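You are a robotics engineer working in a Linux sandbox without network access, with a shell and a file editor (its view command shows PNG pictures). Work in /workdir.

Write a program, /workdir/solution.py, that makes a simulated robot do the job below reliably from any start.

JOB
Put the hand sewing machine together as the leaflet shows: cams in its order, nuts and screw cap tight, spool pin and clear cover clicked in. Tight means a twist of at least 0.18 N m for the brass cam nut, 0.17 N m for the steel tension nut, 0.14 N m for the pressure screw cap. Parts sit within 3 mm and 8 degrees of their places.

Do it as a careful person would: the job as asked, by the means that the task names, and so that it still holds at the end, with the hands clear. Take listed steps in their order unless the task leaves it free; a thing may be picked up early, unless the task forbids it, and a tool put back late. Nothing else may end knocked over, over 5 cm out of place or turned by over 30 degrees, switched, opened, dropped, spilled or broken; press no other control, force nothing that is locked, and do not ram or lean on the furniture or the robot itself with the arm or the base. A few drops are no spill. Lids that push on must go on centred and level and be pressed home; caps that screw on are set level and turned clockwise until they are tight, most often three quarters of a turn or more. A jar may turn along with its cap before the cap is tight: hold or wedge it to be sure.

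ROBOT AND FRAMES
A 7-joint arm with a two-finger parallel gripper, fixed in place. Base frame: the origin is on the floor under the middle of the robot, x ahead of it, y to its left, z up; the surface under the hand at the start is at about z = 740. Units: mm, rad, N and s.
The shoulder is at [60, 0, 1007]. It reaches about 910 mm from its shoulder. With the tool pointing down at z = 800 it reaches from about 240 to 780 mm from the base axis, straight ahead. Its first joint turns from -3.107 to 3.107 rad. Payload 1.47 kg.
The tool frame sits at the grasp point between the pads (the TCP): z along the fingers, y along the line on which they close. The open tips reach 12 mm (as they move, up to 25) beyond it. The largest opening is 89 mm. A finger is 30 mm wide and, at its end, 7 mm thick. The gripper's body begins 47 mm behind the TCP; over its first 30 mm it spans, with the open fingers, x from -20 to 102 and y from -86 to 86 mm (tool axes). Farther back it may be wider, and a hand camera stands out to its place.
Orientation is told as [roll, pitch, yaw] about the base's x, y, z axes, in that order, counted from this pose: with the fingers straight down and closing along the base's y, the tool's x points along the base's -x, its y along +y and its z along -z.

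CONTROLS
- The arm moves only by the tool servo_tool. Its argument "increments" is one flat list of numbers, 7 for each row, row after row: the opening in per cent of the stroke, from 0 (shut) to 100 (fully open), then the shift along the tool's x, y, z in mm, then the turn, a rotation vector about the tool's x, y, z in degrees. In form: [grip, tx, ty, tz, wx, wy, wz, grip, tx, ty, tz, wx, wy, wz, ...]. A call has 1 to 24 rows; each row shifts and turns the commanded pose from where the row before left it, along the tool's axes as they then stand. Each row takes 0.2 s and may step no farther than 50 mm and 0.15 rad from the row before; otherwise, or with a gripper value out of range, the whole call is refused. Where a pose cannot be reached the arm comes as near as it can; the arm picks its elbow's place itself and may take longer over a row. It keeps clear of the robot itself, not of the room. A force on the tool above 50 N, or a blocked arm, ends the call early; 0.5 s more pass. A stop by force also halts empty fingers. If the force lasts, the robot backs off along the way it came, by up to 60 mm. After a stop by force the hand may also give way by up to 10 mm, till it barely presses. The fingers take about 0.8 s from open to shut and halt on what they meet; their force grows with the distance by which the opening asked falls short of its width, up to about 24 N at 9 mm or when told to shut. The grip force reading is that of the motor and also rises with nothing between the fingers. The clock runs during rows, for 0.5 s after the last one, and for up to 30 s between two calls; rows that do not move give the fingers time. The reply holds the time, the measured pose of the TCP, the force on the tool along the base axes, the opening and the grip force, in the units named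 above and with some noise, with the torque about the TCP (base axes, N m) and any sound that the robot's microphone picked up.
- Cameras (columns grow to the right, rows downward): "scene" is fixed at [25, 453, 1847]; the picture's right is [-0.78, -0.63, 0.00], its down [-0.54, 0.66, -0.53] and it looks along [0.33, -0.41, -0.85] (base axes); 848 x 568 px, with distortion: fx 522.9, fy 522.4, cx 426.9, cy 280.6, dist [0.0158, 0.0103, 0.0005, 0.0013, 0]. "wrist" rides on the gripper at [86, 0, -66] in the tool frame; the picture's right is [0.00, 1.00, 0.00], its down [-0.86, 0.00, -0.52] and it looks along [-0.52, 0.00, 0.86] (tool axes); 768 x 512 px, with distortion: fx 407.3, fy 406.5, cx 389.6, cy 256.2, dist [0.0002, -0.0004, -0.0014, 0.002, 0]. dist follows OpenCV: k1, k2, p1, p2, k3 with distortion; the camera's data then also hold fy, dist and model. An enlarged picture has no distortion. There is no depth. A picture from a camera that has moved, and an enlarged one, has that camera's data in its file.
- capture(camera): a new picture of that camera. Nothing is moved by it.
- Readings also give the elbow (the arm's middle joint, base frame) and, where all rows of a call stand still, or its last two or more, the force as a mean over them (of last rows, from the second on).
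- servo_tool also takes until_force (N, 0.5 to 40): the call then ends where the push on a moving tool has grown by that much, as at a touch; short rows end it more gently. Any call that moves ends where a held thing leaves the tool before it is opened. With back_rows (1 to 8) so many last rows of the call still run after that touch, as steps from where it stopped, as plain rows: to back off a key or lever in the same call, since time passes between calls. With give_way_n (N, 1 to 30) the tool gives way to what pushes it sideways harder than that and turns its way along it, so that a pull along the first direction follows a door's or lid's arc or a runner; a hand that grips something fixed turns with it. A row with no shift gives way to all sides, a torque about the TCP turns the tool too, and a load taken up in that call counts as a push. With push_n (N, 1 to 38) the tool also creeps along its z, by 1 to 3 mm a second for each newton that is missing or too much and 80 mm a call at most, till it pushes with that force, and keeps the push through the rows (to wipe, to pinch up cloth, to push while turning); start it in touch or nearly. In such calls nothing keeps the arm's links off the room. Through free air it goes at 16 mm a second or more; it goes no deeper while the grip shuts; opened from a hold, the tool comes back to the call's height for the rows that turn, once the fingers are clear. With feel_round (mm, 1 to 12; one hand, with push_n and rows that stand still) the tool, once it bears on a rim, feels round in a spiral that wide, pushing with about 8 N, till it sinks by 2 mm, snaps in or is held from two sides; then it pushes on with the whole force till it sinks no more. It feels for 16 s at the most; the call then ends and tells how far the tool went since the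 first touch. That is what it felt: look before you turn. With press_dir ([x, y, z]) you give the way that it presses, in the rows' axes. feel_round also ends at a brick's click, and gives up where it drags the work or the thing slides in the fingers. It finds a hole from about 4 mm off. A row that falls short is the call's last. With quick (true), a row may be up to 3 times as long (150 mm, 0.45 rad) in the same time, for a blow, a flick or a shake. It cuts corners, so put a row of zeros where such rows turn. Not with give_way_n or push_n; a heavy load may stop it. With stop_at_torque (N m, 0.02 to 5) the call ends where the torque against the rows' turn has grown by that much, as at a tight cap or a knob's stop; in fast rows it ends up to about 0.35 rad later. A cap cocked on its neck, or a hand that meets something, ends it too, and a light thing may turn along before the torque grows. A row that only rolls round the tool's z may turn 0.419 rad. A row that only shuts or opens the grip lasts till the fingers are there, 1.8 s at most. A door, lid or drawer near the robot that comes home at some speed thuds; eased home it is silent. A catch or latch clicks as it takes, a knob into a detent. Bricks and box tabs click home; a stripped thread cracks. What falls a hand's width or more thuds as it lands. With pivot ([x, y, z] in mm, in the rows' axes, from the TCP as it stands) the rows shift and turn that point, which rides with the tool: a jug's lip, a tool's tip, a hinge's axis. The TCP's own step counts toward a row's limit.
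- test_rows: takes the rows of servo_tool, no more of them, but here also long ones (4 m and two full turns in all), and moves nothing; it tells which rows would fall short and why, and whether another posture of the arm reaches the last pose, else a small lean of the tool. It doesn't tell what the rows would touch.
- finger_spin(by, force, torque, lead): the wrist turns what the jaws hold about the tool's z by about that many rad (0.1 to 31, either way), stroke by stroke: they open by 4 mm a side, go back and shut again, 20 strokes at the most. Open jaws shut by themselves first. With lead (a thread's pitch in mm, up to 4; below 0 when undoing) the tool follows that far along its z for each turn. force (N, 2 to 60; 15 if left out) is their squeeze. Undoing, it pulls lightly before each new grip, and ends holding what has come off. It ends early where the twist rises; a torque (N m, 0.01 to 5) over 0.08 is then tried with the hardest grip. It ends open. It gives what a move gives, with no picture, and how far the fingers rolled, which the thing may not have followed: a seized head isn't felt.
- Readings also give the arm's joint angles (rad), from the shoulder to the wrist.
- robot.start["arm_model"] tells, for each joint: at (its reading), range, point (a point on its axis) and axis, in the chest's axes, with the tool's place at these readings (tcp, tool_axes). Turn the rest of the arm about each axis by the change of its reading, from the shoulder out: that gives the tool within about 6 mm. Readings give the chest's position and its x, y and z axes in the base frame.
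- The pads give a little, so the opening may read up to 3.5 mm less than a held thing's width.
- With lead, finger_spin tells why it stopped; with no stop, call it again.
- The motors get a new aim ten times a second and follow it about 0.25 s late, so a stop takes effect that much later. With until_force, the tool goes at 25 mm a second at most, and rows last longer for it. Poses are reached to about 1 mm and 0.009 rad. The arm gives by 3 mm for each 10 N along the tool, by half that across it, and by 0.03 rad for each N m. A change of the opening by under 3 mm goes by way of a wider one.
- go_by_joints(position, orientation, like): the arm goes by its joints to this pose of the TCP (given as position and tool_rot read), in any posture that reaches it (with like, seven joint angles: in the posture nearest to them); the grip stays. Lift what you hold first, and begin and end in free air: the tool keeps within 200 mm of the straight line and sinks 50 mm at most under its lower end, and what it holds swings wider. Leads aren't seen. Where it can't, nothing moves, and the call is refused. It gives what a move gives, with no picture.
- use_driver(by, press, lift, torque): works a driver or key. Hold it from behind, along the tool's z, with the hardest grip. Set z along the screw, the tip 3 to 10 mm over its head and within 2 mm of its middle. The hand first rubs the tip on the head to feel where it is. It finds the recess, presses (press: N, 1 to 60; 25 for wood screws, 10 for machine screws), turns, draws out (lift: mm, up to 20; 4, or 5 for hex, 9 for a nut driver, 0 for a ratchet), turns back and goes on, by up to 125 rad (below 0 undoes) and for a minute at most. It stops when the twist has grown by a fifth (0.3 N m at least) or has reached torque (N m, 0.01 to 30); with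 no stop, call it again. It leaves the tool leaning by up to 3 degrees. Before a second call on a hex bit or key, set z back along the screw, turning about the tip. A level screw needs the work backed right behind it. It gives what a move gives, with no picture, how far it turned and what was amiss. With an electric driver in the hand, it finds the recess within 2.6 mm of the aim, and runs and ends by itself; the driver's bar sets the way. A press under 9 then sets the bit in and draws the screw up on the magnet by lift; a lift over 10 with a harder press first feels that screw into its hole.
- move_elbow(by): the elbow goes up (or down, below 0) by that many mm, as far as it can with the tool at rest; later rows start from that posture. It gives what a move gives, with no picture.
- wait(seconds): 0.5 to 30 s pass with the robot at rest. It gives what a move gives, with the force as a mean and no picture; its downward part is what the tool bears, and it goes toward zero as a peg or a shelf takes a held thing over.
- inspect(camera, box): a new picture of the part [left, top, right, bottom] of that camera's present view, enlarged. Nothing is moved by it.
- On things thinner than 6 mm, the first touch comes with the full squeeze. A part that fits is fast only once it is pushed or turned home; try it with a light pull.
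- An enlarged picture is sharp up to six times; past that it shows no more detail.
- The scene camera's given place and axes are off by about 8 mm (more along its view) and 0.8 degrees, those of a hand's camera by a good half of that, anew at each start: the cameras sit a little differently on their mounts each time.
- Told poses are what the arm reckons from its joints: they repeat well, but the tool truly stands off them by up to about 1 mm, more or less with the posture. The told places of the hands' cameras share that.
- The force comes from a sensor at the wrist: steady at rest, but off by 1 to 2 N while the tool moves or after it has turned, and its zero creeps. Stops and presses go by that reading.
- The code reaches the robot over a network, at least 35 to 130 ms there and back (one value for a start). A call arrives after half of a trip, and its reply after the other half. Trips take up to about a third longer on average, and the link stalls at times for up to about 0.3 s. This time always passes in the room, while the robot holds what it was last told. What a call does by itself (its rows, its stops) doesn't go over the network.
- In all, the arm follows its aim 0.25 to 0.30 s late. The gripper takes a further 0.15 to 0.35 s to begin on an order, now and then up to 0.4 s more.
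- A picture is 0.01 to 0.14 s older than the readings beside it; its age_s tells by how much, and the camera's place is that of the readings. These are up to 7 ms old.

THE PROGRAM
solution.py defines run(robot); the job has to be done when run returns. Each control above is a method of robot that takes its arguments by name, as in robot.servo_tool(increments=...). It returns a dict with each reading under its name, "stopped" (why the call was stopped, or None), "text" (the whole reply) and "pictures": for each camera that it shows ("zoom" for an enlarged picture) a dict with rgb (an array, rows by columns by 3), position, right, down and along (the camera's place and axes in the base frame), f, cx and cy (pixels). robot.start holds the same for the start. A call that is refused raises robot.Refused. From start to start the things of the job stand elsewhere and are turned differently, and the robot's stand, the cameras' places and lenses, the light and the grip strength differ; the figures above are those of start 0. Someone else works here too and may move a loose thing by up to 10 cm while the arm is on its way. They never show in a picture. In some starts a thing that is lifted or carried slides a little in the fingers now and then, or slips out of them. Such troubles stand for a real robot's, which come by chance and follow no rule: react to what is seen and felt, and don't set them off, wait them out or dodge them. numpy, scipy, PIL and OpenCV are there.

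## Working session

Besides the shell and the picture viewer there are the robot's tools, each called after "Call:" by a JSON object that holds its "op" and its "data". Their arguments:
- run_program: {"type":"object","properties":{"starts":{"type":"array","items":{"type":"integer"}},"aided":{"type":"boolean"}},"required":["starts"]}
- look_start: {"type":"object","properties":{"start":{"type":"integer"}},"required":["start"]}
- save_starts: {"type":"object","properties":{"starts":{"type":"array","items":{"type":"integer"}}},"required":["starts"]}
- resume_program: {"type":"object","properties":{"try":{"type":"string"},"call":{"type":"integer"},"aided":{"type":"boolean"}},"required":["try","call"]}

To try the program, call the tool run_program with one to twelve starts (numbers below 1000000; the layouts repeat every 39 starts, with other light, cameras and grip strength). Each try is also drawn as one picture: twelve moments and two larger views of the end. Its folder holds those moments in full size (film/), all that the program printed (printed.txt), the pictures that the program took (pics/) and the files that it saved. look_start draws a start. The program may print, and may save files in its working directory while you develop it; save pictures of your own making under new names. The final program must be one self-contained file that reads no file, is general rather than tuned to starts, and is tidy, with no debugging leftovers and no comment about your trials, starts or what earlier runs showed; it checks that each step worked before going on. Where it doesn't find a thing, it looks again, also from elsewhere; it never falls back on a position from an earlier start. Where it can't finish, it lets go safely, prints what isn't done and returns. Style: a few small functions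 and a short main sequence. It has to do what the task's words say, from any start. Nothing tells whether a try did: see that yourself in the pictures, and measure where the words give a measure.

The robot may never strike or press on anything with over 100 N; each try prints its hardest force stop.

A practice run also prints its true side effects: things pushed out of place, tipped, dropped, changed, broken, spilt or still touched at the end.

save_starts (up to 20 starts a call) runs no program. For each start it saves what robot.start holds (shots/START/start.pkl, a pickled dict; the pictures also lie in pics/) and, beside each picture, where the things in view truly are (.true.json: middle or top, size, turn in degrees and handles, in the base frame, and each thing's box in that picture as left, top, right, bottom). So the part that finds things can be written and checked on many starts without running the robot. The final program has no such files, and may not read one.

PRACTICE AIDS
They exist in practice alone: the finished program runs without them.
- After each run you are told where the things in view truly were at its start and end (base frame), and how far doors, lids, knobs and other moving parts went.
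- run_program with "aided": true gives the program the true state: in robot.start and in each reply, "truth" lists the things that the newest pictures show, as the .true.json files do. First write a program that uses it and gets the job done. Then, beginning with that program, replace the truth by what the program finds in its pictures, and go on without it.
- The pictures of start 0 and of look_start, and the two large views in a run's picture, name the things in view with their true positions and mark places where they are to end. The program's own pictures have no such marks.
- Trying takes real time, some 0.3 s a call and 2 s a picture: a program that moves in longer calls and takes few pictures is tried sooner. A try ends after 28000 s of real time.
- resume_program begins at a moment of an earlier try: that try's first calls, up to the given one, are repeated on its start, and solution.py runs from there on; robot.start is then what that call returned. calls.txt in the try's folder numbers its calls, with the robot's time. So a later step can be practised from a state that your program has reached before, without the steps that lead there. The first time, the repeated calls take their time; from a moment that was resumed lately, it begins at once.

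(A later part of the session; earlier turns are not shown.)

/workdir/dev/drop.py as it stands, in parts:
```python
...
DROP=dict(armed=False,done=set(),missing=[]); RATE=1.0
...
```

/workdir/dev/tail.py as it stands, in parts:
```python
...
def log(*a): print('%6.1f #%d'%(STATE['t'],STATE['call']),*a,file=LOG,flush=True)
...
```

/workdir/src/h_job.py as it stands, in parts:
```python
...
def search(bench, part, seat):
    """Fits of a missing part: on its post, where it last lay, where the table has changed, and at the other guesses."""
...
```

```bash
cd /workdir; cat > dev/dr.py <<'E'
import sys,re,glob
for d in sorted(glob.glob('/workdir/runs/%s*'%sys.argv[1])):
    print('==',d[-11:]); cur=[]; drop=None; last=None
    for l in open(d+'/log.txt'):
        l=re.sub(r' +',' ',l.strip()); l=l.replace('[ ','[')
        if '=== STEP' in l: cur=[]; call=l.split()[1]
        elif 'DROP at' in l: cur.append('drop '+'/'.join(re.findall(r'row (\d+) of (\d+)',l)[0]))
        elif 'TRUE' in l:
            m=re.search(r'\[(.*?)\] tilt (\S+)',l); s='(%s)t%s'%(','.join('%.0f'%float(x) for x in m[1].split()),m[2])
            if s not in cur: cur.append(s)
        elif 'FAILED' in l:
            k={'fingers':'F','grasped':'G','seen':'S','found':'N','blocked':'B','go on':'O','get to':'R','carried':'C'}
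            cur.append([v for a,v in k.items() if a in l][0])
        elif 'RESULT' in l:
            if len(sys.argv)>2 and 'True' in l: continue
            print(call,l.split('RESULT')[1],' '.join(cur))
E
python3 dev/dr.py 026; grep -h END runs/026*/log.txt | cut -c1-40
```

```text
== 026_start13
#128  bobbin case False 546 s drop 10/15 F (-197,-74,16)t43 G S S S
#440  cover plate True 104 s drop 11/13 F (-144,-2,69)t0
#517  blue cam True 119 s drop 23/28 F (59,287,4)t0
#594  yellow cam True 226 s drop 25/27 F (122,-0,261)t15 O (121,-0,237)t0
#731  red cam False 471 s drop 30/35 F (92,-370,-596)t180 N N N N
#1069  white cam True 112 s drop 4/9 F (-50,161,4)t0
#1144  green cam True 158 s drop 6/11 F (-230,-73,16)t9
#1251  clear cover True 288 s drop 16/18 F (121,-0,257)t0
#1365  tension disc True 108 s drop 12/17 F (332,-159,18)t0 (111,-192,2)t180
#1439  tension disc False 477 s drop 12/17 F (266,-216,-738)t0 (-8,-0,227)t180 (-9,-0,227)t180 N N N
#1815  spring cup False 305 s drop 13/18 F (-123,256,11)t90 G G G G
#2022  screw cap True 177 s drop 2/7 F (-246,-137,21)t0
#2140  spool pin False 773 s drop 21/26 F S S S S
#2560  crank handle False 739 s drop 4/9 F (317,-53,20)t88 G G G G
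== /026_start2
#104  bobbin case True 57 s drop 4/9 F (-465,-100,7)t0
#141  bobbin False 463 s drop 6/11 F (-238,-47,15)t0 F F G F
#442  cover plate True 67 s drop 1/6 F (-133,186,9)t0
#480  blue cam False 398 s drop 15/20 F (625,-553,-736)t180 N N N N
#782  yellow cam True 116 s drop 6/11 F (-243,102,13)t0
#861  red cam True 188 s B (-251,-80,13)t0 B drop 21/23 F (121,-1,237)t0
#990  white cam True 68 s drop 1/6 F (-341,34,13)t0
#1029  green cam True 56 s drop 1/6 F (25,-158,4)t0
#1065  clear cover True 828 s drop 4/9 F (339,41,36)t90 (-307,-119,35)t90 F (121,-1,256)t0
#1392  tension disc False 411 s drop 12/17 F (138,-417,-692)t180 (332,-94,18)t0 F G G G
#1711  tension disc True 105 s drop 9/14 F
#1788  spring cup True 190 s drop 18/23 F (-48,-47,68)t0 G
#1916  screw cap False 544 s S G G G G
#2271  spool pin False 699 s drop 4/9 F G F G G
#2637  crank handle True 220 s drop 4/9 F (334,-95,26)t91
== 026_start24
#104  bobbin case False 523 s drop 5/10 F (-199,-78,14)t151 N S S S
#411  cover plate True 29 s drop 5/8 F (-135,-4,66)t8
#429  blue cam False 549 s drop 23/28 F (85,-1,229)t0 S S F B
#805  yellow cam False 518 s drop 24/28 F (-73,323,4)t180 F (-17,236,4)t180 O (-18,236,4)t180 O (-17,235,4)t180 O
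#1057  red cam False 462 s drop 23/28 F O F N N
#1356  white cam False 758 s drop 18/23 F (-36,208,9)t14 B (-36,209,9)t14 B (-35,208,9)t14 O (-37,206,8)t12 O
#1810  green cam False 488 s drop 20/25 F (68,-52,64)t0 N N N N
#2146  clear cover False 1011 s drop 14/18 F (155,0,270)t18 N N N N
#2491  tension disc False 432 s drop 13/18 F (408,-636,-738)t180 (332,-94,18)t0 N N N N
#2823  tension disc False 450 s drop 20/23 F (408,-636,-738)t180 (-430,-190,-738)t180 N G N N
#3166  spring cup True 366 s drop 20/25 F (-190,-176,11)t110 (-296,-70,20)t110 F (-8,0,233)t0
#3395  screw cap True 183 s drop 10/15 F
#3510  spool pin False 765 s drop 13/18 F G (60,156,4)t90 G S S
#3890  crank handle True 136 s drop 1/6 F (398,-90,20)t92
== /026_start5
#104  bobbin case False 460 s drop 9/14 F (-260,-140,16)t0 F (-234,-105,22)t25 S S S
#393  cover plate True 127 s drop 3/8 F (-245,32,21)t7
#476  blue cam False 378 s B (-261,-102,13)t0 drop 17/22 F (-30,-157,4)t180 F (-125,-182,-736)t180 G S
#739  yellow cam False 425 s drop 30/35 F (-1857,-223,-719)t90 N N N N
#1055  red cam True 114 s drop 29/34 F (94,-192,4)t0
#1132  white cam True 102 s drop 6/11 F (-18,131,4)t180
#1207  green cam True 114 s drop 11/16 F (77,-149,4)t0
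#1285  clear cover True 127 s drop 3/8 F (381,-22,39)t0
#1358  tension disc True 100 s drop 8/13 F (330,-157,18)t0 (181,-192,2)t0
#1432  tension disc False 414 s drop 14/19 F (109,-56,62)t180 (-10,1,227)t0 N G N N
#1765  spring cup True 53 s drop 4/9 F (-261,-42,17)t0
#1800  screw cap True 158 s drop 3/8 F (-420,-86,12)t0
#1907  spool pin False 714 s drop 17/22 F F S G S
#2296  crank handle False 757 s drop 7/9 F (292,-56,23)t103 G G G G
4763.4 #2963 END real 6179 ['bobbin', 'b
4541.5 #2764 END real 5246 ['brass cam n
6802.5 #3974 END real 7428 ['bobbin', 'b
4169.0 #2710 END real 4328 ['bobbin', 'b
```

```bash
cd /workdir; cat > dev/seg.py <<'E'
import sys,re
d,a,b=sys.argv[1],int(sys.argv[2]),int(sys.argv[3]); pat=sys.argv[4] if len(sys.argv)>4 else 'LOC|FAILED|CHANGES|TRUE|DROP|PLAN.*lean'
for l in open(f'/workdir/runs/{d}/log.txt'):
    m=re.match(r'\s*\S+ #(\d+)',l)
    if m and a<=int(m[1])<=b and re.search(pat,l) and not('look_on_post' in l and len(sys.argv)<5):
        print(re.sub(r' +',' ',re.sub(r'Tz \S+|cpu \S+| j \[.*?\]|^\s*\S+ ','',l.rstrip())).replace('[ ','[').replace('.0,',',').replace('.0]',']')[:200])
E
python3 dev/seg.py 026_start13 2140 2290; echo; python3 dev/seg.py 026_start2 2271 2420; echo;  python3 dev/seg.py 026_start5 1907 2060
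```

```text
#2140 PLAN spool pin [415.9 97.2 12.5] zaxis 1.0 h 0.04 lean -0.00 -> h 0.11 lean -0.00 foot [0. 0. 52.] 
#2146 LOC 325 sight spool pin d [-0.1 0.5 -0. ] rot [-0. 0. 0.] sup 0.66 
#2149 DROP at row 21 of 26
#2151 FAILED the spool pin is not in the fingers
#2162 LOC 327 examine spool pin d [-11.8 -8.7 -0. ] rot [0. -0. 0.] sup 0.35 
#2196 CHANGES [[-124, 262, 0], [-202, -63, 0], [139, 136, 0], [-349, -165, 9], [-348, -142, 9], [-47, -28, 60]]
#2200 LOC 328 examine spool pin d [-0.5 6.4 -0. ] rot [-0. 0. -0.] sup 0.15 
#2200 LOC 329 examine spool pin d [25.7 -11.6 0. ] rot [-0. 0. 13.7] sup 0.15 
#2203 LOC 330 examine spool pin d [-25.2 7.3 -0. ] rot [-0. 0. 0.] sup 0.30 
#2203 LOC 331 examine spool pin d [-8.9 14.8 -0. ] rot [-0. 0. 0.4] sup 0.37 
#2207 LOC 332 examine spool pin d [-36.1 -28.5 -0. ] rot [-0. 0. 0.] sup 0.37 
#2207 LOC 333 examine spool pin d [0.4 47.6 0. ] rot [0. 0. -88.3] sup 0.29 
#2212 LOC 334 examine spool pin d [-27. 1. 0.] rot [0. 0. 0.] sup 0.34 
#2212 LOC 335 examine spool pin d [11.5 -33.5 0. ] rot [-0. 0. 90.4] sup 0.63 
#2215 LOC 336 examine spool pin d [-0. 0. 0.] rot [0. 0. 0.] sup 0.00 
#2215 LOC 337 examine spool pin d [-18.3 0.3 0. ] rot [-0. 0. 2.5] sup 0.12 
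#2218 LOC 338 examine spool pin d [11.3 -14.6 0. ] rot [0. -0. 0.] sup 0.26 
#2218 LOC 339 examine spool pin d [-19.3 -12. -0. ] rot [0. -0. 14.5] sup 0.52 
#2223 LOC 340 examine spool pin d [13. -1.6 -0. ] rot [-0. -0. 0.] sup 0.12 
#2226 LOC 341 examine spool pin d [1.3 2.4 0. ] rot [-0. 0. 0.] sup 0.01 
#2229 LOC 342 examine spool pin d [7.1 4.8 0. ] rot [-0. 0. 0.] sup 0.43 
#2234 LOC 343 examine spool pin d [0. 0. 0.] rot [0. 0. 0.] sup 0.00 
#2239 LOC 344 examine spool pin d [1. 0.1 -0. ] rot [-0. 0. 0.] sup 0.36 
#2242 LOC 345 examine spool pin d [-12.4 -2.3 -0. ] rot [-0. 0. 0.] sup 0.05 
#2245 LOC 346 examine spool pin d [2.2 -3.3 -0. ] rot [-0. -0. -0.] sup 0.14 
#2245 PLAN spool pin [-315.1 -191.6 13. ] zaxis -0.0 h 0.47 lean 0.59 -> h -0.07 lean -0.98 foot [-38.1 0. 54.8] 
#2252 LOC 347 sight spool pin d [-2.1 1.6 0. ] rot [-0. -0. 0.] sup 0.32 
#2252 FAILED the spool pin is not where it was seen
#2266 LOC 349 examine spool pin d [1. -0. 0.] rot [-0. -0. -0.5] sup 0.45 truth-fit [163.5 -303.2 50.6] tilt 90 

#2271 PLAN spool pin [415.7 97.5 12.5] zaxis 1.0 h -0.03 lean -0.00 -> h 0.06 lean -0.00 foot [4. 0. 52.] 
#2278 LOC 412 sight spool pin d [-0. 0.2 0. ] rot [0. -0. -0.] sup 0.82 
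#2281 DROP at row 4 of 9
#2282 FAILED the spool pin is not in the fingers
#2293 LOC 414 examine spool pin d [-0.3 3. 0. ] rot [0. 0. 0.] sup 0.18 
#2327 CHANGES [[77, 329, 0], [-240, -38, 9], [282, 148, 0], [325, 150, 0], [-353, -48, 9], [-360, 41, 9]]
#2330 LOC 415 examine spool pin d [6.8 7. -0. ] rot [0. -0. -0.] sup 0.37 
#2330 LOC 416 examine spool pin d [30.6 48.4 0. ] rot [0. 0. -40.9] sup 0.34 
#2334 LOC 417 examine spool pin d [-9.6 17. -0. ] rot [-0. -0. -0.] sup 0.14 truth-fit [531. -272.8 -43.7] tilt 90 
#2334 LOC 418 examine spool pin d [32.4 -34.2 0. ] rot [0. -0. 45.] sup 0.46 truth-fit [500.4 -248.8 -9.2] tilt 90 
#2338 LOC 419 examine spool pin d [18.8 5.7 0. ] rot [0. -0. -0.] sup 0.31 
#2338 LOC 420 examine spool pin d [89.1 -45.7 -0. ] rot [-0. 0. 138.1] sup 0.66 
#2338 FAILED the spool pin cannot be grasped
#2348 LOC 422 examine spool pin d [-0. 2.7 0. ] rot [0. 0. 0.] sup 0.18 
#2382 CHANGES [[77, 329, 0], [-240, -38, 9], [289, 147, 0], [325, 150, 0], [-353, -48, 9], [-352, 45, 9]]
#2385 LOC 423 examine spool pin d [7.5 7. -0. ] rot [0. 0. -0.] sup 0.34 
#2385 LOC 424 examine spool pin d [44.2 38.5 0. ] rot [-0. -0. -44.9] sup 0.46 
#2389 LOC 425 examine spool pin d [-9.4 17.1 -0. ] rot [0. -0. -0.] sup 0.14 
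#2389 LOC 426 examine spool pin d [29.1 -37.3 0. ] rot [0. -0. 45.1] sup 0.46 
#2393 LOC 427 examine spool pin d [15.9 3.8 -0. ] rot [0. -0. -0.] sup 0.42 
#2393 LOC 428 examine spool pin d [29.5 14.1 -0. ] rot [-0. -0. -42.3] sup 0.42 
#2396 LOC 429 examine spool pin d [12.9 -14.1 -0. ] rot [0. -0. -0.] sup 0.45 
#2396 LOC 430 examine spool pin d [1.6 37. 0. ] rot [-0. -0. -42.1] sup 0.41 
#2401 LOC 431 examine spool pin d [-0. 0. 0.] rot [0. 0. 0.] sup 0.00 
#2401 LOC 432 examine spool pin d [32.9 56.3 0. ] rot [0. 0. -134.9] sup 0.45 
#2404 LOC 433 examine spool pin d [-0. -0. 0.] rot [0. 0. 0.] sup 0.00 
#2404 LOC 434 examine spool pin d [33.6 58.2 -0. ] rot [0. 0. -135.1] sup 0.53 
#2409 LOC 435 examine spool pin d [-0. 2.4 0. ] rot [0. 0. 0.] sup 0.17 
#2412 LOC 436 examine spool pin d [1.6 -11.1 -0. ] rot [-0. -0. 0.] sup 0.14 
#2415 LOC 437 examine spool pin d [11.6 -2.6 -0. ] rot [0. -0. 0.] sup 0.27 
#2418 LOC 438 examine spool pin d [11.8 4.5 -0. ] rot [0. -0. 0.] sup 0.12 

#1907 PLAN spool pin [414.9 97.1 12.5] zaxis 1.0 h 0.04 lean 0.00 -> h 0.11 lean -0.00 foot [0. 0. 52.] 
#1913 LOC 263 sight spool pin d [-1.7 2.7 0. ] rot [0. -0. 0.] sup 0.40 
#1916 DROP at row 17 of 22
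#1917 FAILED the spool pin is not in the fingers
#1928 LOC 265 examine spool pin d [-9.9 -9.8 -0. ] rot [-0. -0. 0.] sup 0.26 
#1962 CHANGES [[16, 137, 0], [-218, -121, 9], [-281, 58, 9], [-272, 27, 9], [-353, -107, 9], [-160, -7, 60]]
#1965 LOC 266 examine spool pin d [4.2 -19.3 -0. ] rot [0. 0. -0.] sup 0.37 
#1965 LOC 267 examine spool pin d [33. 54.3 0. ] rot [0. 0. -82.9] sup 0.62 
#1969 LOC 268 examine spool pin d [14.8 -36.4 0. ] rot [-0. -0. -0.] sup 0.25 
#1969 LOC 269 examine spool pin d [54.4 -16. 0. ] rot [-0. -0. -168.2] sup 0.53 
#1972 LOC 270 examine spool pin d [-5. -7.7 0. ] rot [0. -0. 0.] sup 0.04 
#1972 LOC 271 examine spool pin d [111.4 -29. 0. ] rot [-0. -0. -168.4] sup 0.45 
#1975 LOC 272 examine spool pin d [0.8 -4.2 0. ] rot [0. 0. 0.] sup 0.06 
#1975 LOC 273 examine spool pin d [27.7 -45.1 0. ] rot [0. -0. 12.3] sup 0.46 
#1978 LOC 274 examine spool pin d [0. 0. 0.] rot [0. 0. 0.] sup 0.00 
#1978 LOC 275 examine spool pin d [-0.1 20.2 0. ] rot [0. -0. 11.7] sup 0.43 
#1981 LOC 276 examine spool pin d [-23.1 -9.1 0. ] rot [0. 0. -0.] sup 0.13 
#1981 LOC 277 examine spool pin d [34.6 19.9 -0. ] rot [0. -0. 2.6] sup 0.26 
#1986 LOC 278 examine spool pin d [-11.7 -8.7 -0. ] rot [-0. -0. 0.] sup 0.35 
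#1989 LOC 279 examine spool pin d [9. 2.1 0. ] rot [0. 0. -0.] sup 0.62 
#1994 LOC 280 examine spool pin d [0.6 -1.2 0. ] rot [0. 0. 0.] sup 0.05 
#1999 LOC 281 examine spool pin d [12.5 -0.4 0. ] rot [-0. -0. -0.] sup 0.12 
#2002 LOC 282 examine spool pin d [0. 0. 0.] rot [0. 0. 0.] sup 0.00 
#2005 LOC 283 examine spool pin d [0.8 4.5 0. ] rot [-0. 0. 0.] sup 0.03 
#2005 PLAN spool pin [439.9 -172. 12.5] zaxis 1.0 h -0.00 lean 0.00 -> h 0.11 lean -0.00 foot [0. 0. 52.] 
#2009 LOC 284 sight spool pin d [6.6 -3.8 -0. ] rot [-0. 0. 0.] sup 0.36 
#2012 FAILED the spool pin is not in the fingers
#2025 LOC 286 examine spool pin d [0. 2.1 0. ] rot [-0. -0. -0.] sup 0.50 
#2060 CHANGES [[16, 137, 0], [-218, -121, 9], [-158, -7, 60], [-280, 57, 9], [-272, 29, 9], [-142, -229, 0]]
```

```bash
cd /workdir && cat build.sh && wc -l src/*.py && cat src/a_base.py
```

```text
#!/bin/bash
cd /workdir; cat src/*.py > solution.py; if [ "$1" != final ]; then cat dev/tail.py $1 >> solution.py; fi; python3 -c "import ast;ast.parse(open('solution.py').read())" && wc -l solution.py
  399 src/a_base.py
   98 src/b_machine.py
   41 src/c_table.py
  170 src/d_parts.py
  206 src/e_bench.py
  118 src/f_plan.py
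  100 src/g_skills.py
  169 src/h_job.py
 1301 total
"""Puts the hand sewing machine together as its leaflet shows, guided by the wrist camera and by touch."""
from collections import namedtuple
from copy import copy
from functools import cached_property
from itertools import pairwise, product

import cv2
import numpy as np
from scipy.optimize import least_squares, linear_sum_assignment
from scipy.signal import fftconvolve
from scipy.spatial.transform import Rotation

TABLE = 740.0                       # height of the table top; the calibration refines it
TRAVEL = 1120.0                     # at this height the hand and its load pass over everything
SHOULDER = np.array([60.0, 0.0, 1007.0])
UPPER_ARM, FOREARM = 297.7, 351.2
SHORTEST, LONGEST = 150.0, 640.0    # the wrist joint works between these distances from the shoulder
LENS = np.array([86.0, 0.0, -66.0])  # the wrist camera's place in the tool frame
UP = np.array([0.0, 0.0, 1.0])
DOWNWARD = np.diag([-1.0, 1.0, -1.0])  # the tool's axes at zero roll, pitch and yaw
GIVE = 0.3                          # mm that the arm yields to each newton
STROKE = 88.8
QUARTER = np.pi / 2
HAND = [list(product((-16, 16), (43 * side, wide * side), span)) for side in (-1, 1)  # corners of the open hand's parts
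        for wide, span in ((54, (-10, 13)), (68, (-35, -8)))] + [list(product((-25, 22), (-60, 60), (-50, -47)))]


class Failed(Exception):
    """A step did not work."""


# ---------------------------------------------------------------- geometry

def turn(angle):
    cos, sin = np.cos(angle), np.sin(angle)
    return np.array([[cos, -sin, 0], [sin, cos, 0], [0, 0, 1]])


def attitude(heading, lean=0.0):
    """Tool axes: the camera side faces `heading`, and the hand's body tips that way by `lean`."""
    cos, sin = np.cos(lean), np.sin(lean)
    return turn(heading) @ [[cos, 0, -sin], [0, -1, 0], [-sin, 0, -cos]]


def azimuth(point):
    return np.arctan2(point[..., 1] - SHOULDER[1], point[..., 0] - SHOULDER[0])


def wrap(angle, period=2 * np.pi):
    return (angle + period / 2) % period - period / 2


def unit(vector):
    return vector / (np.linalg.norm(vector, axis=-1, keepdims=True) + 1e-12)


def grid(xs, ys, z):
    x, y = np.meshgrid(xs, ys)
    return np.stack([x, y, np.full(x.shape, float(z))], -1)


class Frame(namedtuple('Frame', 'origin axes')):
    """A right-handed frame within the base frame."""

    def out(self, *point):
        return self.origin + np.asarray(point if len(point) == 3 else point[0], float) @ self.axes.T

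    def into(self, point):
        return (np.asarray(point, float) - self.origin) @ self.axes

    def chain(self, inner):
        return Frame(self.out(inner.origin), self.axes @ inner.axes)

    def relate(self, other):
        return Frame(self.into(other.origin), self.axes.T @ other.axes)

    def moved(self, shift):
        return Frame(self.origin + shift, self.axes)

    def nudged(self, shift, spin):
        return self.chain(Frame(shift, Rotation.from_rotvec(spin).as_matrix()))

    @property
    def yaw(self):
        along = self.axes[:, 0 if self.upright else 2]
        return np.arctan2(along[1], along[0])

    @property
    def upright(self):
        return abs(self.axes[2, 2]) > 0.7


class Block(namedtuple('Block', 'frame half_x half_y height rounding', defaults=[0.0])):
    """An obstacle: a box or, with rounding, a cylinder round the origin of its frame, with no room under it."""

    def distance(self, points):
        """How far the points lie outside; below zero inside."""
        q = self.frame.into(points)
        x, y, z = np.abs(q[..., 0]) - self.half_x, np.abs(q[..., 1]) - self.half_y, q[..., 2] - self.height
        flat = np.hypot(np.maximum(x, 0), np.maximum(y, 0)) + np.minimum(np.maximum(x, y), 0) - self.rounding
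        return np.hypot(np.maximum(flat, 0), np.maximum(z, 0)) + np.minimum(np.maximum(flat, z), 0)

    def corners(self):
        half = np.array([self.half_x + self.rounding, self.half_y + self.rounding, self.height])
        return self.frame.out(half * list(product((-1, 1), (-1, 1), (-1, 1))))


def box(frame, x0, x1, y0, y1, height):
    return Block(Frame(frame.out((x0 + x1) / 2, (y0 + y1) / 2, height / 2), frame.axes), (x1 - x0) / 2, (y1 - y0) / 2, height / 2)


def skeleton(point, heading, lean):
    """The wrist joint and the forearm's direction for tool poses, and the joint angles that roughly give them."""
    along = attitude(heading, lean)[:, 2]
    flange = np.asarray(point, float) - 246.8 * along
    side, outward = azimuth(flange), unit((flange - SHOULDER) * [1, 1, 0])
    wrist = flange - 76 * unit(outward - np.multiply.outer(outward @ along, along))
    span = np.linalg.norm(wrist - SHOULDER, axis=-1)
    rise, bend = np.arccos(np.clip([(UPPER_ARM ** 2 + span ** 2 - FOREARM ** 2) / (2 * UPPER_ARM * span),
                                    (span ** 2 - UPPER_ARM ** 2 - FOREARM ** 2) / (2 * UPPER_ARM * FOREARM)], -1, 1))
    tilt = np.arctan2(((wrist - SHOULDER) * outward).sum(-1), wrist[..., 2] - SHOULDER[2]) - rise
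    slope = tilt + bend + 0.22
    forearm = np.sin(slope)[..., None] * outward + np.multiply.outer(np.cos(slope), UP)
    return wrist, forearm, [side, tilt - 0.18, 0.0, bend + 0.4, 0.0, np.pi + lean * np.cos(heading - side) - slope, side - heading]


def within_reach(point, heading, lean):
    """The point, drawn in towards the robot as far as the arm needs."""
    point = np.array(point, float)
    for _ in range(60):
        if np.linalg.norm(skeleton(point, heading, lean)[0] - SHOULDER) > LONGEST - 4:
            point[:2] -= 6 * unit(point[:2] - SHOULDER[:2])
    return point


def column(point, heading, lean):
    """The poses that lead from a point up to travelling height."""
    levels = [*np.arange(point[2] + 40, TRAVEL, 40), max(TRAVEL, point[2])]
    return [(within_reach([*point[:2], z], heading, lean), heading, lean) for z in levels]


def bearing(axes, near):
    """Heading and lean of tool axes; the heading within half a turn of `near`."""
    return near + wrap(np.arctan2(axes[0, 1], -axes[1, 1]) - near), np.arctan2(-axes[2, 0], -axes[2, 2])


# ---------------------------------------------------------------- pictures
# An outline is an array of edge elements, each a pair of near points.

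class View:
    """One picture, the tool's frame when it was taken, and the camera's frame, which follows from its mount."""

    def __init__(self, picture, tool, mount):
        self.rgb, self.tool, self.eye = np.asarray(picture['rgb']), tool, tool.chain(mount)
        self.colours = self.rgb.astype(np.float32)
        self.focal = np.array([picture['f'], picture.get('fy', picture['f'])])
        self.centre = np.array([picture['cx'], picture['cy']])
        self.dist = np.array(picture.get('dist', np.zeros(5)), float)

    def pixel(self, points):
        q = self.eye.into(points)
        x, y = np.moveaxis(np.clip(q[..., :2] / np.maximum(q[..., 2:], 1), -3, 3), -1, 0)
        k1, k2, p1, p2, _ = self.dist
        r = x * x + y * y
        gain = 1 + k1 * r + k2 * r * r + 2 * p1 * y + 2 * p2 * x
        return np.stack([x * gain + p2 * r, y * gain + p1 * r], -1) * self.focal + self.centre

    def rays(self, pixels):
        lens = np.array([[self.focal[0], 0, self.centre[0]], [0, self.focal[1], self.centre[1]], [0, 0, 1]])
        flat = cv2.undistortPoints(np.asarray(pixels, float).reshape(-1, 1, 2), lens, self.dist)[:, 0]
        return np.c_[flat, np.ones(len(flat))] @ self.eye.axes.T

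    def sample(self, points):
        """Colours at a two-dimensional array of points; NaN outside the picture."""
        where = self.pixel(points).astype(np.float32)
        return cv2.remap(self.colours, where[..., 0], where[..., 1], cv2.INTER_LINEAR,
                         borderMode=cv2.BORDER_CONSTANT, borderValue=(np.nan,) * 3)

    def without(self, blocks):
        """A copy in which these blocks and the open hand are blanked out."""
        view = copy(self)
        view.colours = self.colours.copy()
        for corners in [block.corners() for block in blocks] + [self.tool.out(corners) for corners in HAND]:
            corners = corners[self.eye.into(corners)[:, 2] > 10]
            if len(corners) > 2:
                cv2.fillConvexPoly(view.colours, cv2.convexHull(self.pixel(corners).astype(np.int32)), (np.nan,) * 3)
        return view

    def trace(self, edges, reach):
        """The picture's edge within `reach` mm across each edge element.

        Returns the pixels found, the normals, and weights that turn pixels into mm (0 where no edge shows)."""
        ends = self.pixel(edges)
        normals = unit((ends[:, 1] - ends[:, 0]) @ [[0, 1], [-1, 0]])
        scale = self.focal[0] / self.eye.into(edges[:, 0])[:, 2].mean()
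        steps = np.arange(-int(reach * scale) - 3, int(reach * scale) + 3.1, 0.5)
        where = (ends[:, :1] + normals[:, None] * steps[:, None]).astype(np.float32)
        profile = cv2.remap(self.soft, where[..., 0], where[..., 1], cv2.INTER_CUBIC, borderMode=cv2.BORDER_REPLICATE)
        slope = np.linalg.norm(profile[:, 2:] - profile[:, :-2], axis=2)
        crest = (slope[:, 1:-1] >= slope[:, 2:]) & (slope[:, 1:-1] >= slope[:, :-2])
        liking = np.sqrt(slope[:, 1:-1]) * np.exp(-0.5 * (steps[2:-2] / (reach * scale)) ** 2) * crest
        best = liking.argmax(1)
        before, at, after = (slope[np.arange(len(best)), best + k] for k in range(3))
        shift = steps[best + 2] + np.clip(0.25 * (before - after) / np.minimum(before - 2 * at + after, -1e-6), -1, 1)
        shown = (at > self.grain) & (liking.max(1) > 0) & self.holds(ends[:, 0])
        return ends[:, 0] + normals * shift[:, None], normals, shown / scale

    def holds(self, pixels, margin=4):
        return ((pixels > margin) & (pixels < np.array(self.rgb.shape[1::-1]) - margin)).all(-1)

    @cached_property
    def soft(self):
        return cv2.GaussianBlur(np.sqrt(self.rgb.astype(np.float32)) * 16, (0, 0), 1.2)

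    @cached_property
    def grain(self):
        """The slope that an edge must have to stand out from the picture's noise."""
        return 1.0 + 3 * np.median(np.linalg.norm(np.diff(self.soft[::8], axis=1), axis=2))


def misfit(view, edges, traced):
    """How far, in mm, the edge elements lie from the traced edges."""
    pixels, normals, weights = traced
    return ((view.pixel(edges[:, 0]) - pixels) * normals).sum(1) * weights


def line(start, end, count=10):
    points = np.linspace(start, end, count)
    return np.stack([points, points + 0.1 * unit(points[-1] - points[0])], 1)


def rim(radius, z, lobes=0):
    count = int(20 + 3.3 * radius + 2 * lobes)
    angle = 2 * np.pi * (np.arange(count)[:, None] + [0.5, 0.51]) / count
    radius = radius + (1.35 * np.cos(lobes * angle) if lobes else 0)
    return np.stack([radius * np.cos(angle), radius * np.sin(angle), np.full(angle.shape, z)], -1)


def square(half, z):
    side = line([half, -0.85 * half, z], [half, 0.85 * half, z], int(8 + 0.7 * half))
    return np.concatenate([side @ turn(k * QUARTER) for k in range(4)])


# ---------------------------------------------------------------- the arm

class Arm:
    """Keeps track of the commanded pose (point, heading, lean) and turns goals into servo rows."""

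    def __init__(self, robot):
        self.robot, self.opening, self.heard = robot, STROKE, ''
        self.take(robot.start)
        self.resync()
        camera = robot.start['pictures']['wrist']
        axes = Rotation.from_matrix(np.transpose([camera['right'], camera['down'], camera['along']])).as_matrix()
        self.mount = Frame(self.tool.into(camera['position']), self.tool.axes.T @ axes)

    def take(self, reply):
        self.reply = reply
        axes = Rotation.from_euler('xyz', reply['tool_rot']).as_matrix() @ DOWNWARD
        self.tool = Frame(np.array(reply['position'], float), axes)
        self.width = reply['gripper_width']
        self.heard += ''.join(row for row in reply['text'].splitlines() if row.startswith('heard'))
        return reply

    @property
    def snapped(self):
        """Whether something was heard to snap in, and not to pop out since."""
        return self.heard.rfind('snap') > self.heard.rfind('pop')

    def resync(self):
        self.point, self.axes = self.tool
        self.heading, self.lean = bearing(self.axes, azimuth(self.point) - self.reply['joint angles'][6])

    def arrive(self, point, heading, lean):
        """Take a pose for the commanded one as far as the readings agree with it; True if the tool is there."""
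        astray = np.linalg.norm(point - self.tool.origin)
        self.point, self.axes, self.heading, self.lean = point if astray < 3 else self.tool.origin, attitude(heading, lean), heading, lean
        if astray > 12:
            self.resync()
        return astray <= 12

    def servo(self, rows, **options):
        """Rows of shift and turn at the present opening; True if the robot ended them early."""
        grip = float(np.clip(self.opening / STROKE * 100, 0, 100))
        for first in range(0, len(rows), 24):
            numbers = [float(v) for row in rows[first:first + 24] for v in (grip, *row)]
            if self.take(self.robot.servo_tool(increments=numbers, **options))['stopped']:
                return True
        return False

    def follow(self, poses, step=45.0, **options):
        """Go through (point, heading, lean) poses in straight lines; True if the last was reached."""
        last, at, axes = np.r_[self.point, self.heading, self.lean], self.point, attitude(self.heading, self.lean)
        askew = Rotation.from_matrix(self.axes.T @ axes).as_rotvec(degrees=True)
        count = int(np.ceil(np.linalg.norm(askew) / 8 - 0.01))
        rows = [[0, 0, 0, *askew / count] for _ in range(count)]
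        for pose in (np.r_[tuple(p)] for p in poses):
            change = pose - last
            count = max(1, int(np.ceil(max(np.linalg.norm(change[:3]) / step, np.linalg.norm(change[3:]) / 0.135))))
            for between in np.linspace(last, pose, count + 1)[1:]:
                turned = attitude(*between[3:])
                spin = Rotation.from_matrix(axes.T @ turned).as_rotvec(degrees=True)
                rows.append([*(between[:3] - at) @ axes, *spin])
                at, axes = between[:3], turned
            last = pose
        stopped = self.servo(rows, **options)
        on_line = stopped and "row's line" in self.reply['stopped']
        if on_line:
            way = unit(at - self.point)
            at = self.point + way * ((self.tool.origin - self.point) @ way)
        if on_line or not (stopped or 'out of reach' in self.reply['text']):
            return self.arrive(at, *last[3:]) and not stopped
        self.resync()
        return False

    def move(self, point, heading=None, lean=None, **options):
        heading = self.heading if heading is None else heading
        return self.follow([(point, heading, self.lean if lean is None else lean)], **options)

    def swing(self, point, heading, lean):
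        """Go in an arc round the robot to a pose high up, and arrive with the elbow raised; True if it was reached."""
        ends = np.array([[azimuth(at), np.linalg.norm((at - SHOULDER)[:2]), at[2], *angles]
                         for at, *angles in ((self.point, self.heading, self.lean), (point, heading, lean))])
        stages = int(np.linalg.norm((ends[1] - ends[0]) * [1.2, 0, 0, 0.4 + np.abs(ends[:, 4]).max(), 1.3])) + 1
        for side, radius, z, *angles in np.linspace(*ends, stages + 1)[1:]:
            point, axes = within_reach(np.r_[SHOULDER[:2], z] + turn(side) @ [radius, 0, 0], *angles), attitude(*angles)
            try:
                self.take(self.robot.go_by_joints(position=point.tolist(), like=list(map(float, skeleton(point, *angles)[2])),
                                                  orientation=Rotation.from_matrix(axes @ DOWNWARD).as_euler('xyz').tolist()))
                arrived = self.arrive(point, *angles)
            except self.robot.Refused:
                arrived = self.move(point, *angles)
        return arrived

    def unfold(self):
        """Open the hand, draw it in, and bring the wrist to the middle of its range."""
        side = float(np.clip(azimuth(self.point), -0.3, 1.0))
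        point, self.opening = np.r_[SHOULDER[:2], TRAVEL + 40] + turn(side) @ [300, 0, 0], STROKE
        self.move(point, side, 0.0)
        self.swing(point, side, 0.0)

    def rise(self):
        if self.point[2] < TRAVEL - 3 or abs(self.opening - self.width) > 4:
            self.follow(column(self.point, self.heading, self.lean))

    def travel(self, point, heading, lean):
        """Up, across and down to a pose; True if it was reached."""
        poses = [*column(point, heading, lean)[::-1], (within_reach(point, heading, lean), heading, lean)]
        self.rise()
        return self.point[2] > TRAVEL - 30 and self.swing(*poses[0]) and self.follow(poses[1:])

    def steer(self, point, heading, lean, **options):
        """A short move that makes up for what the arm falls short of its aim; True if it got there."""
        arrived = self.move(point, heading, lean, step=20, **options)
        for _ in range(2):
            if arrived and np.linalg.norm(point - self.tool.origin) > 0.9:
                arrived = self.move(self.point + point - self.tool.origin, **options)
        return arrived

    def advance(self, shift, force):
        """Go slowly in a straight line until something is touched."""
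        self.move(self.point + shift, step=4, until_force=force)

    def press(self, direction, force, **options):
        """Push with a steady force."""
        self.servo([np.zeros(6)] * 3, push_n=force, press_dir=(direction @ self.axes).tolist(), **options)
        self.resync()
        self.point = self.point + GIVE * force * direction

    def grip(self, opening):
        self.opening = opening
        self.servo([np.zeros(6)])

    def roll(self, heading, step, **options):
        """Turn the upright hand about its own axis; True if it got all the way."""
        count = max(1, int(np.ceil(abs(heading - self.heading) / step)))
        if self.servo([[0, 0, 0, 0, 0, np.degrees(self.heading - heading) / count]] * count, **options):
            self.resync()
            return False
        self.axes, self.heading = self.axes @ turn(self.heading - heading), heading
        return True

    def look_at(self, point, size):
        """An enlarged picture of what lies within `size` mm of a point."""
        wide = View(self.robot.start['pictures']['wrist'], self.tool, self.mount)
        whole = np.array(wide.rgb.shape[1::-1])
        half = whole * np.clip(size * wide.focal[0] / np.linalg.norm(point - wide.eye.origin) / whole[1], 1 / 12, 0.45)
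        middle = np.clip(wide.pixel(point), half, whole - half)
        reply = self.robot.inspect(camera='wrist', box=[int(v) for v in (*(middle - half), *(middle + half))])
        return View(reply['pictures']['zoom'], self.tool, self.mount)

    def place_eye(self, eye, heading, lean):
        """Bring the camera to rest at `eye`, or as near to it as the arm reaches."""
        self.swing(eye - attitude(heading, lean) @ LENS, heading, lean)
        self.take(self.robot.wait(seconds=0.5))

    def look_from(self, eye, heading, lean):
        self.place_eye(eye, heading, lean)
        return View(self.robot.capture(camera='wrist')['pictures']['wrist'], self.tool, self.mount)
```

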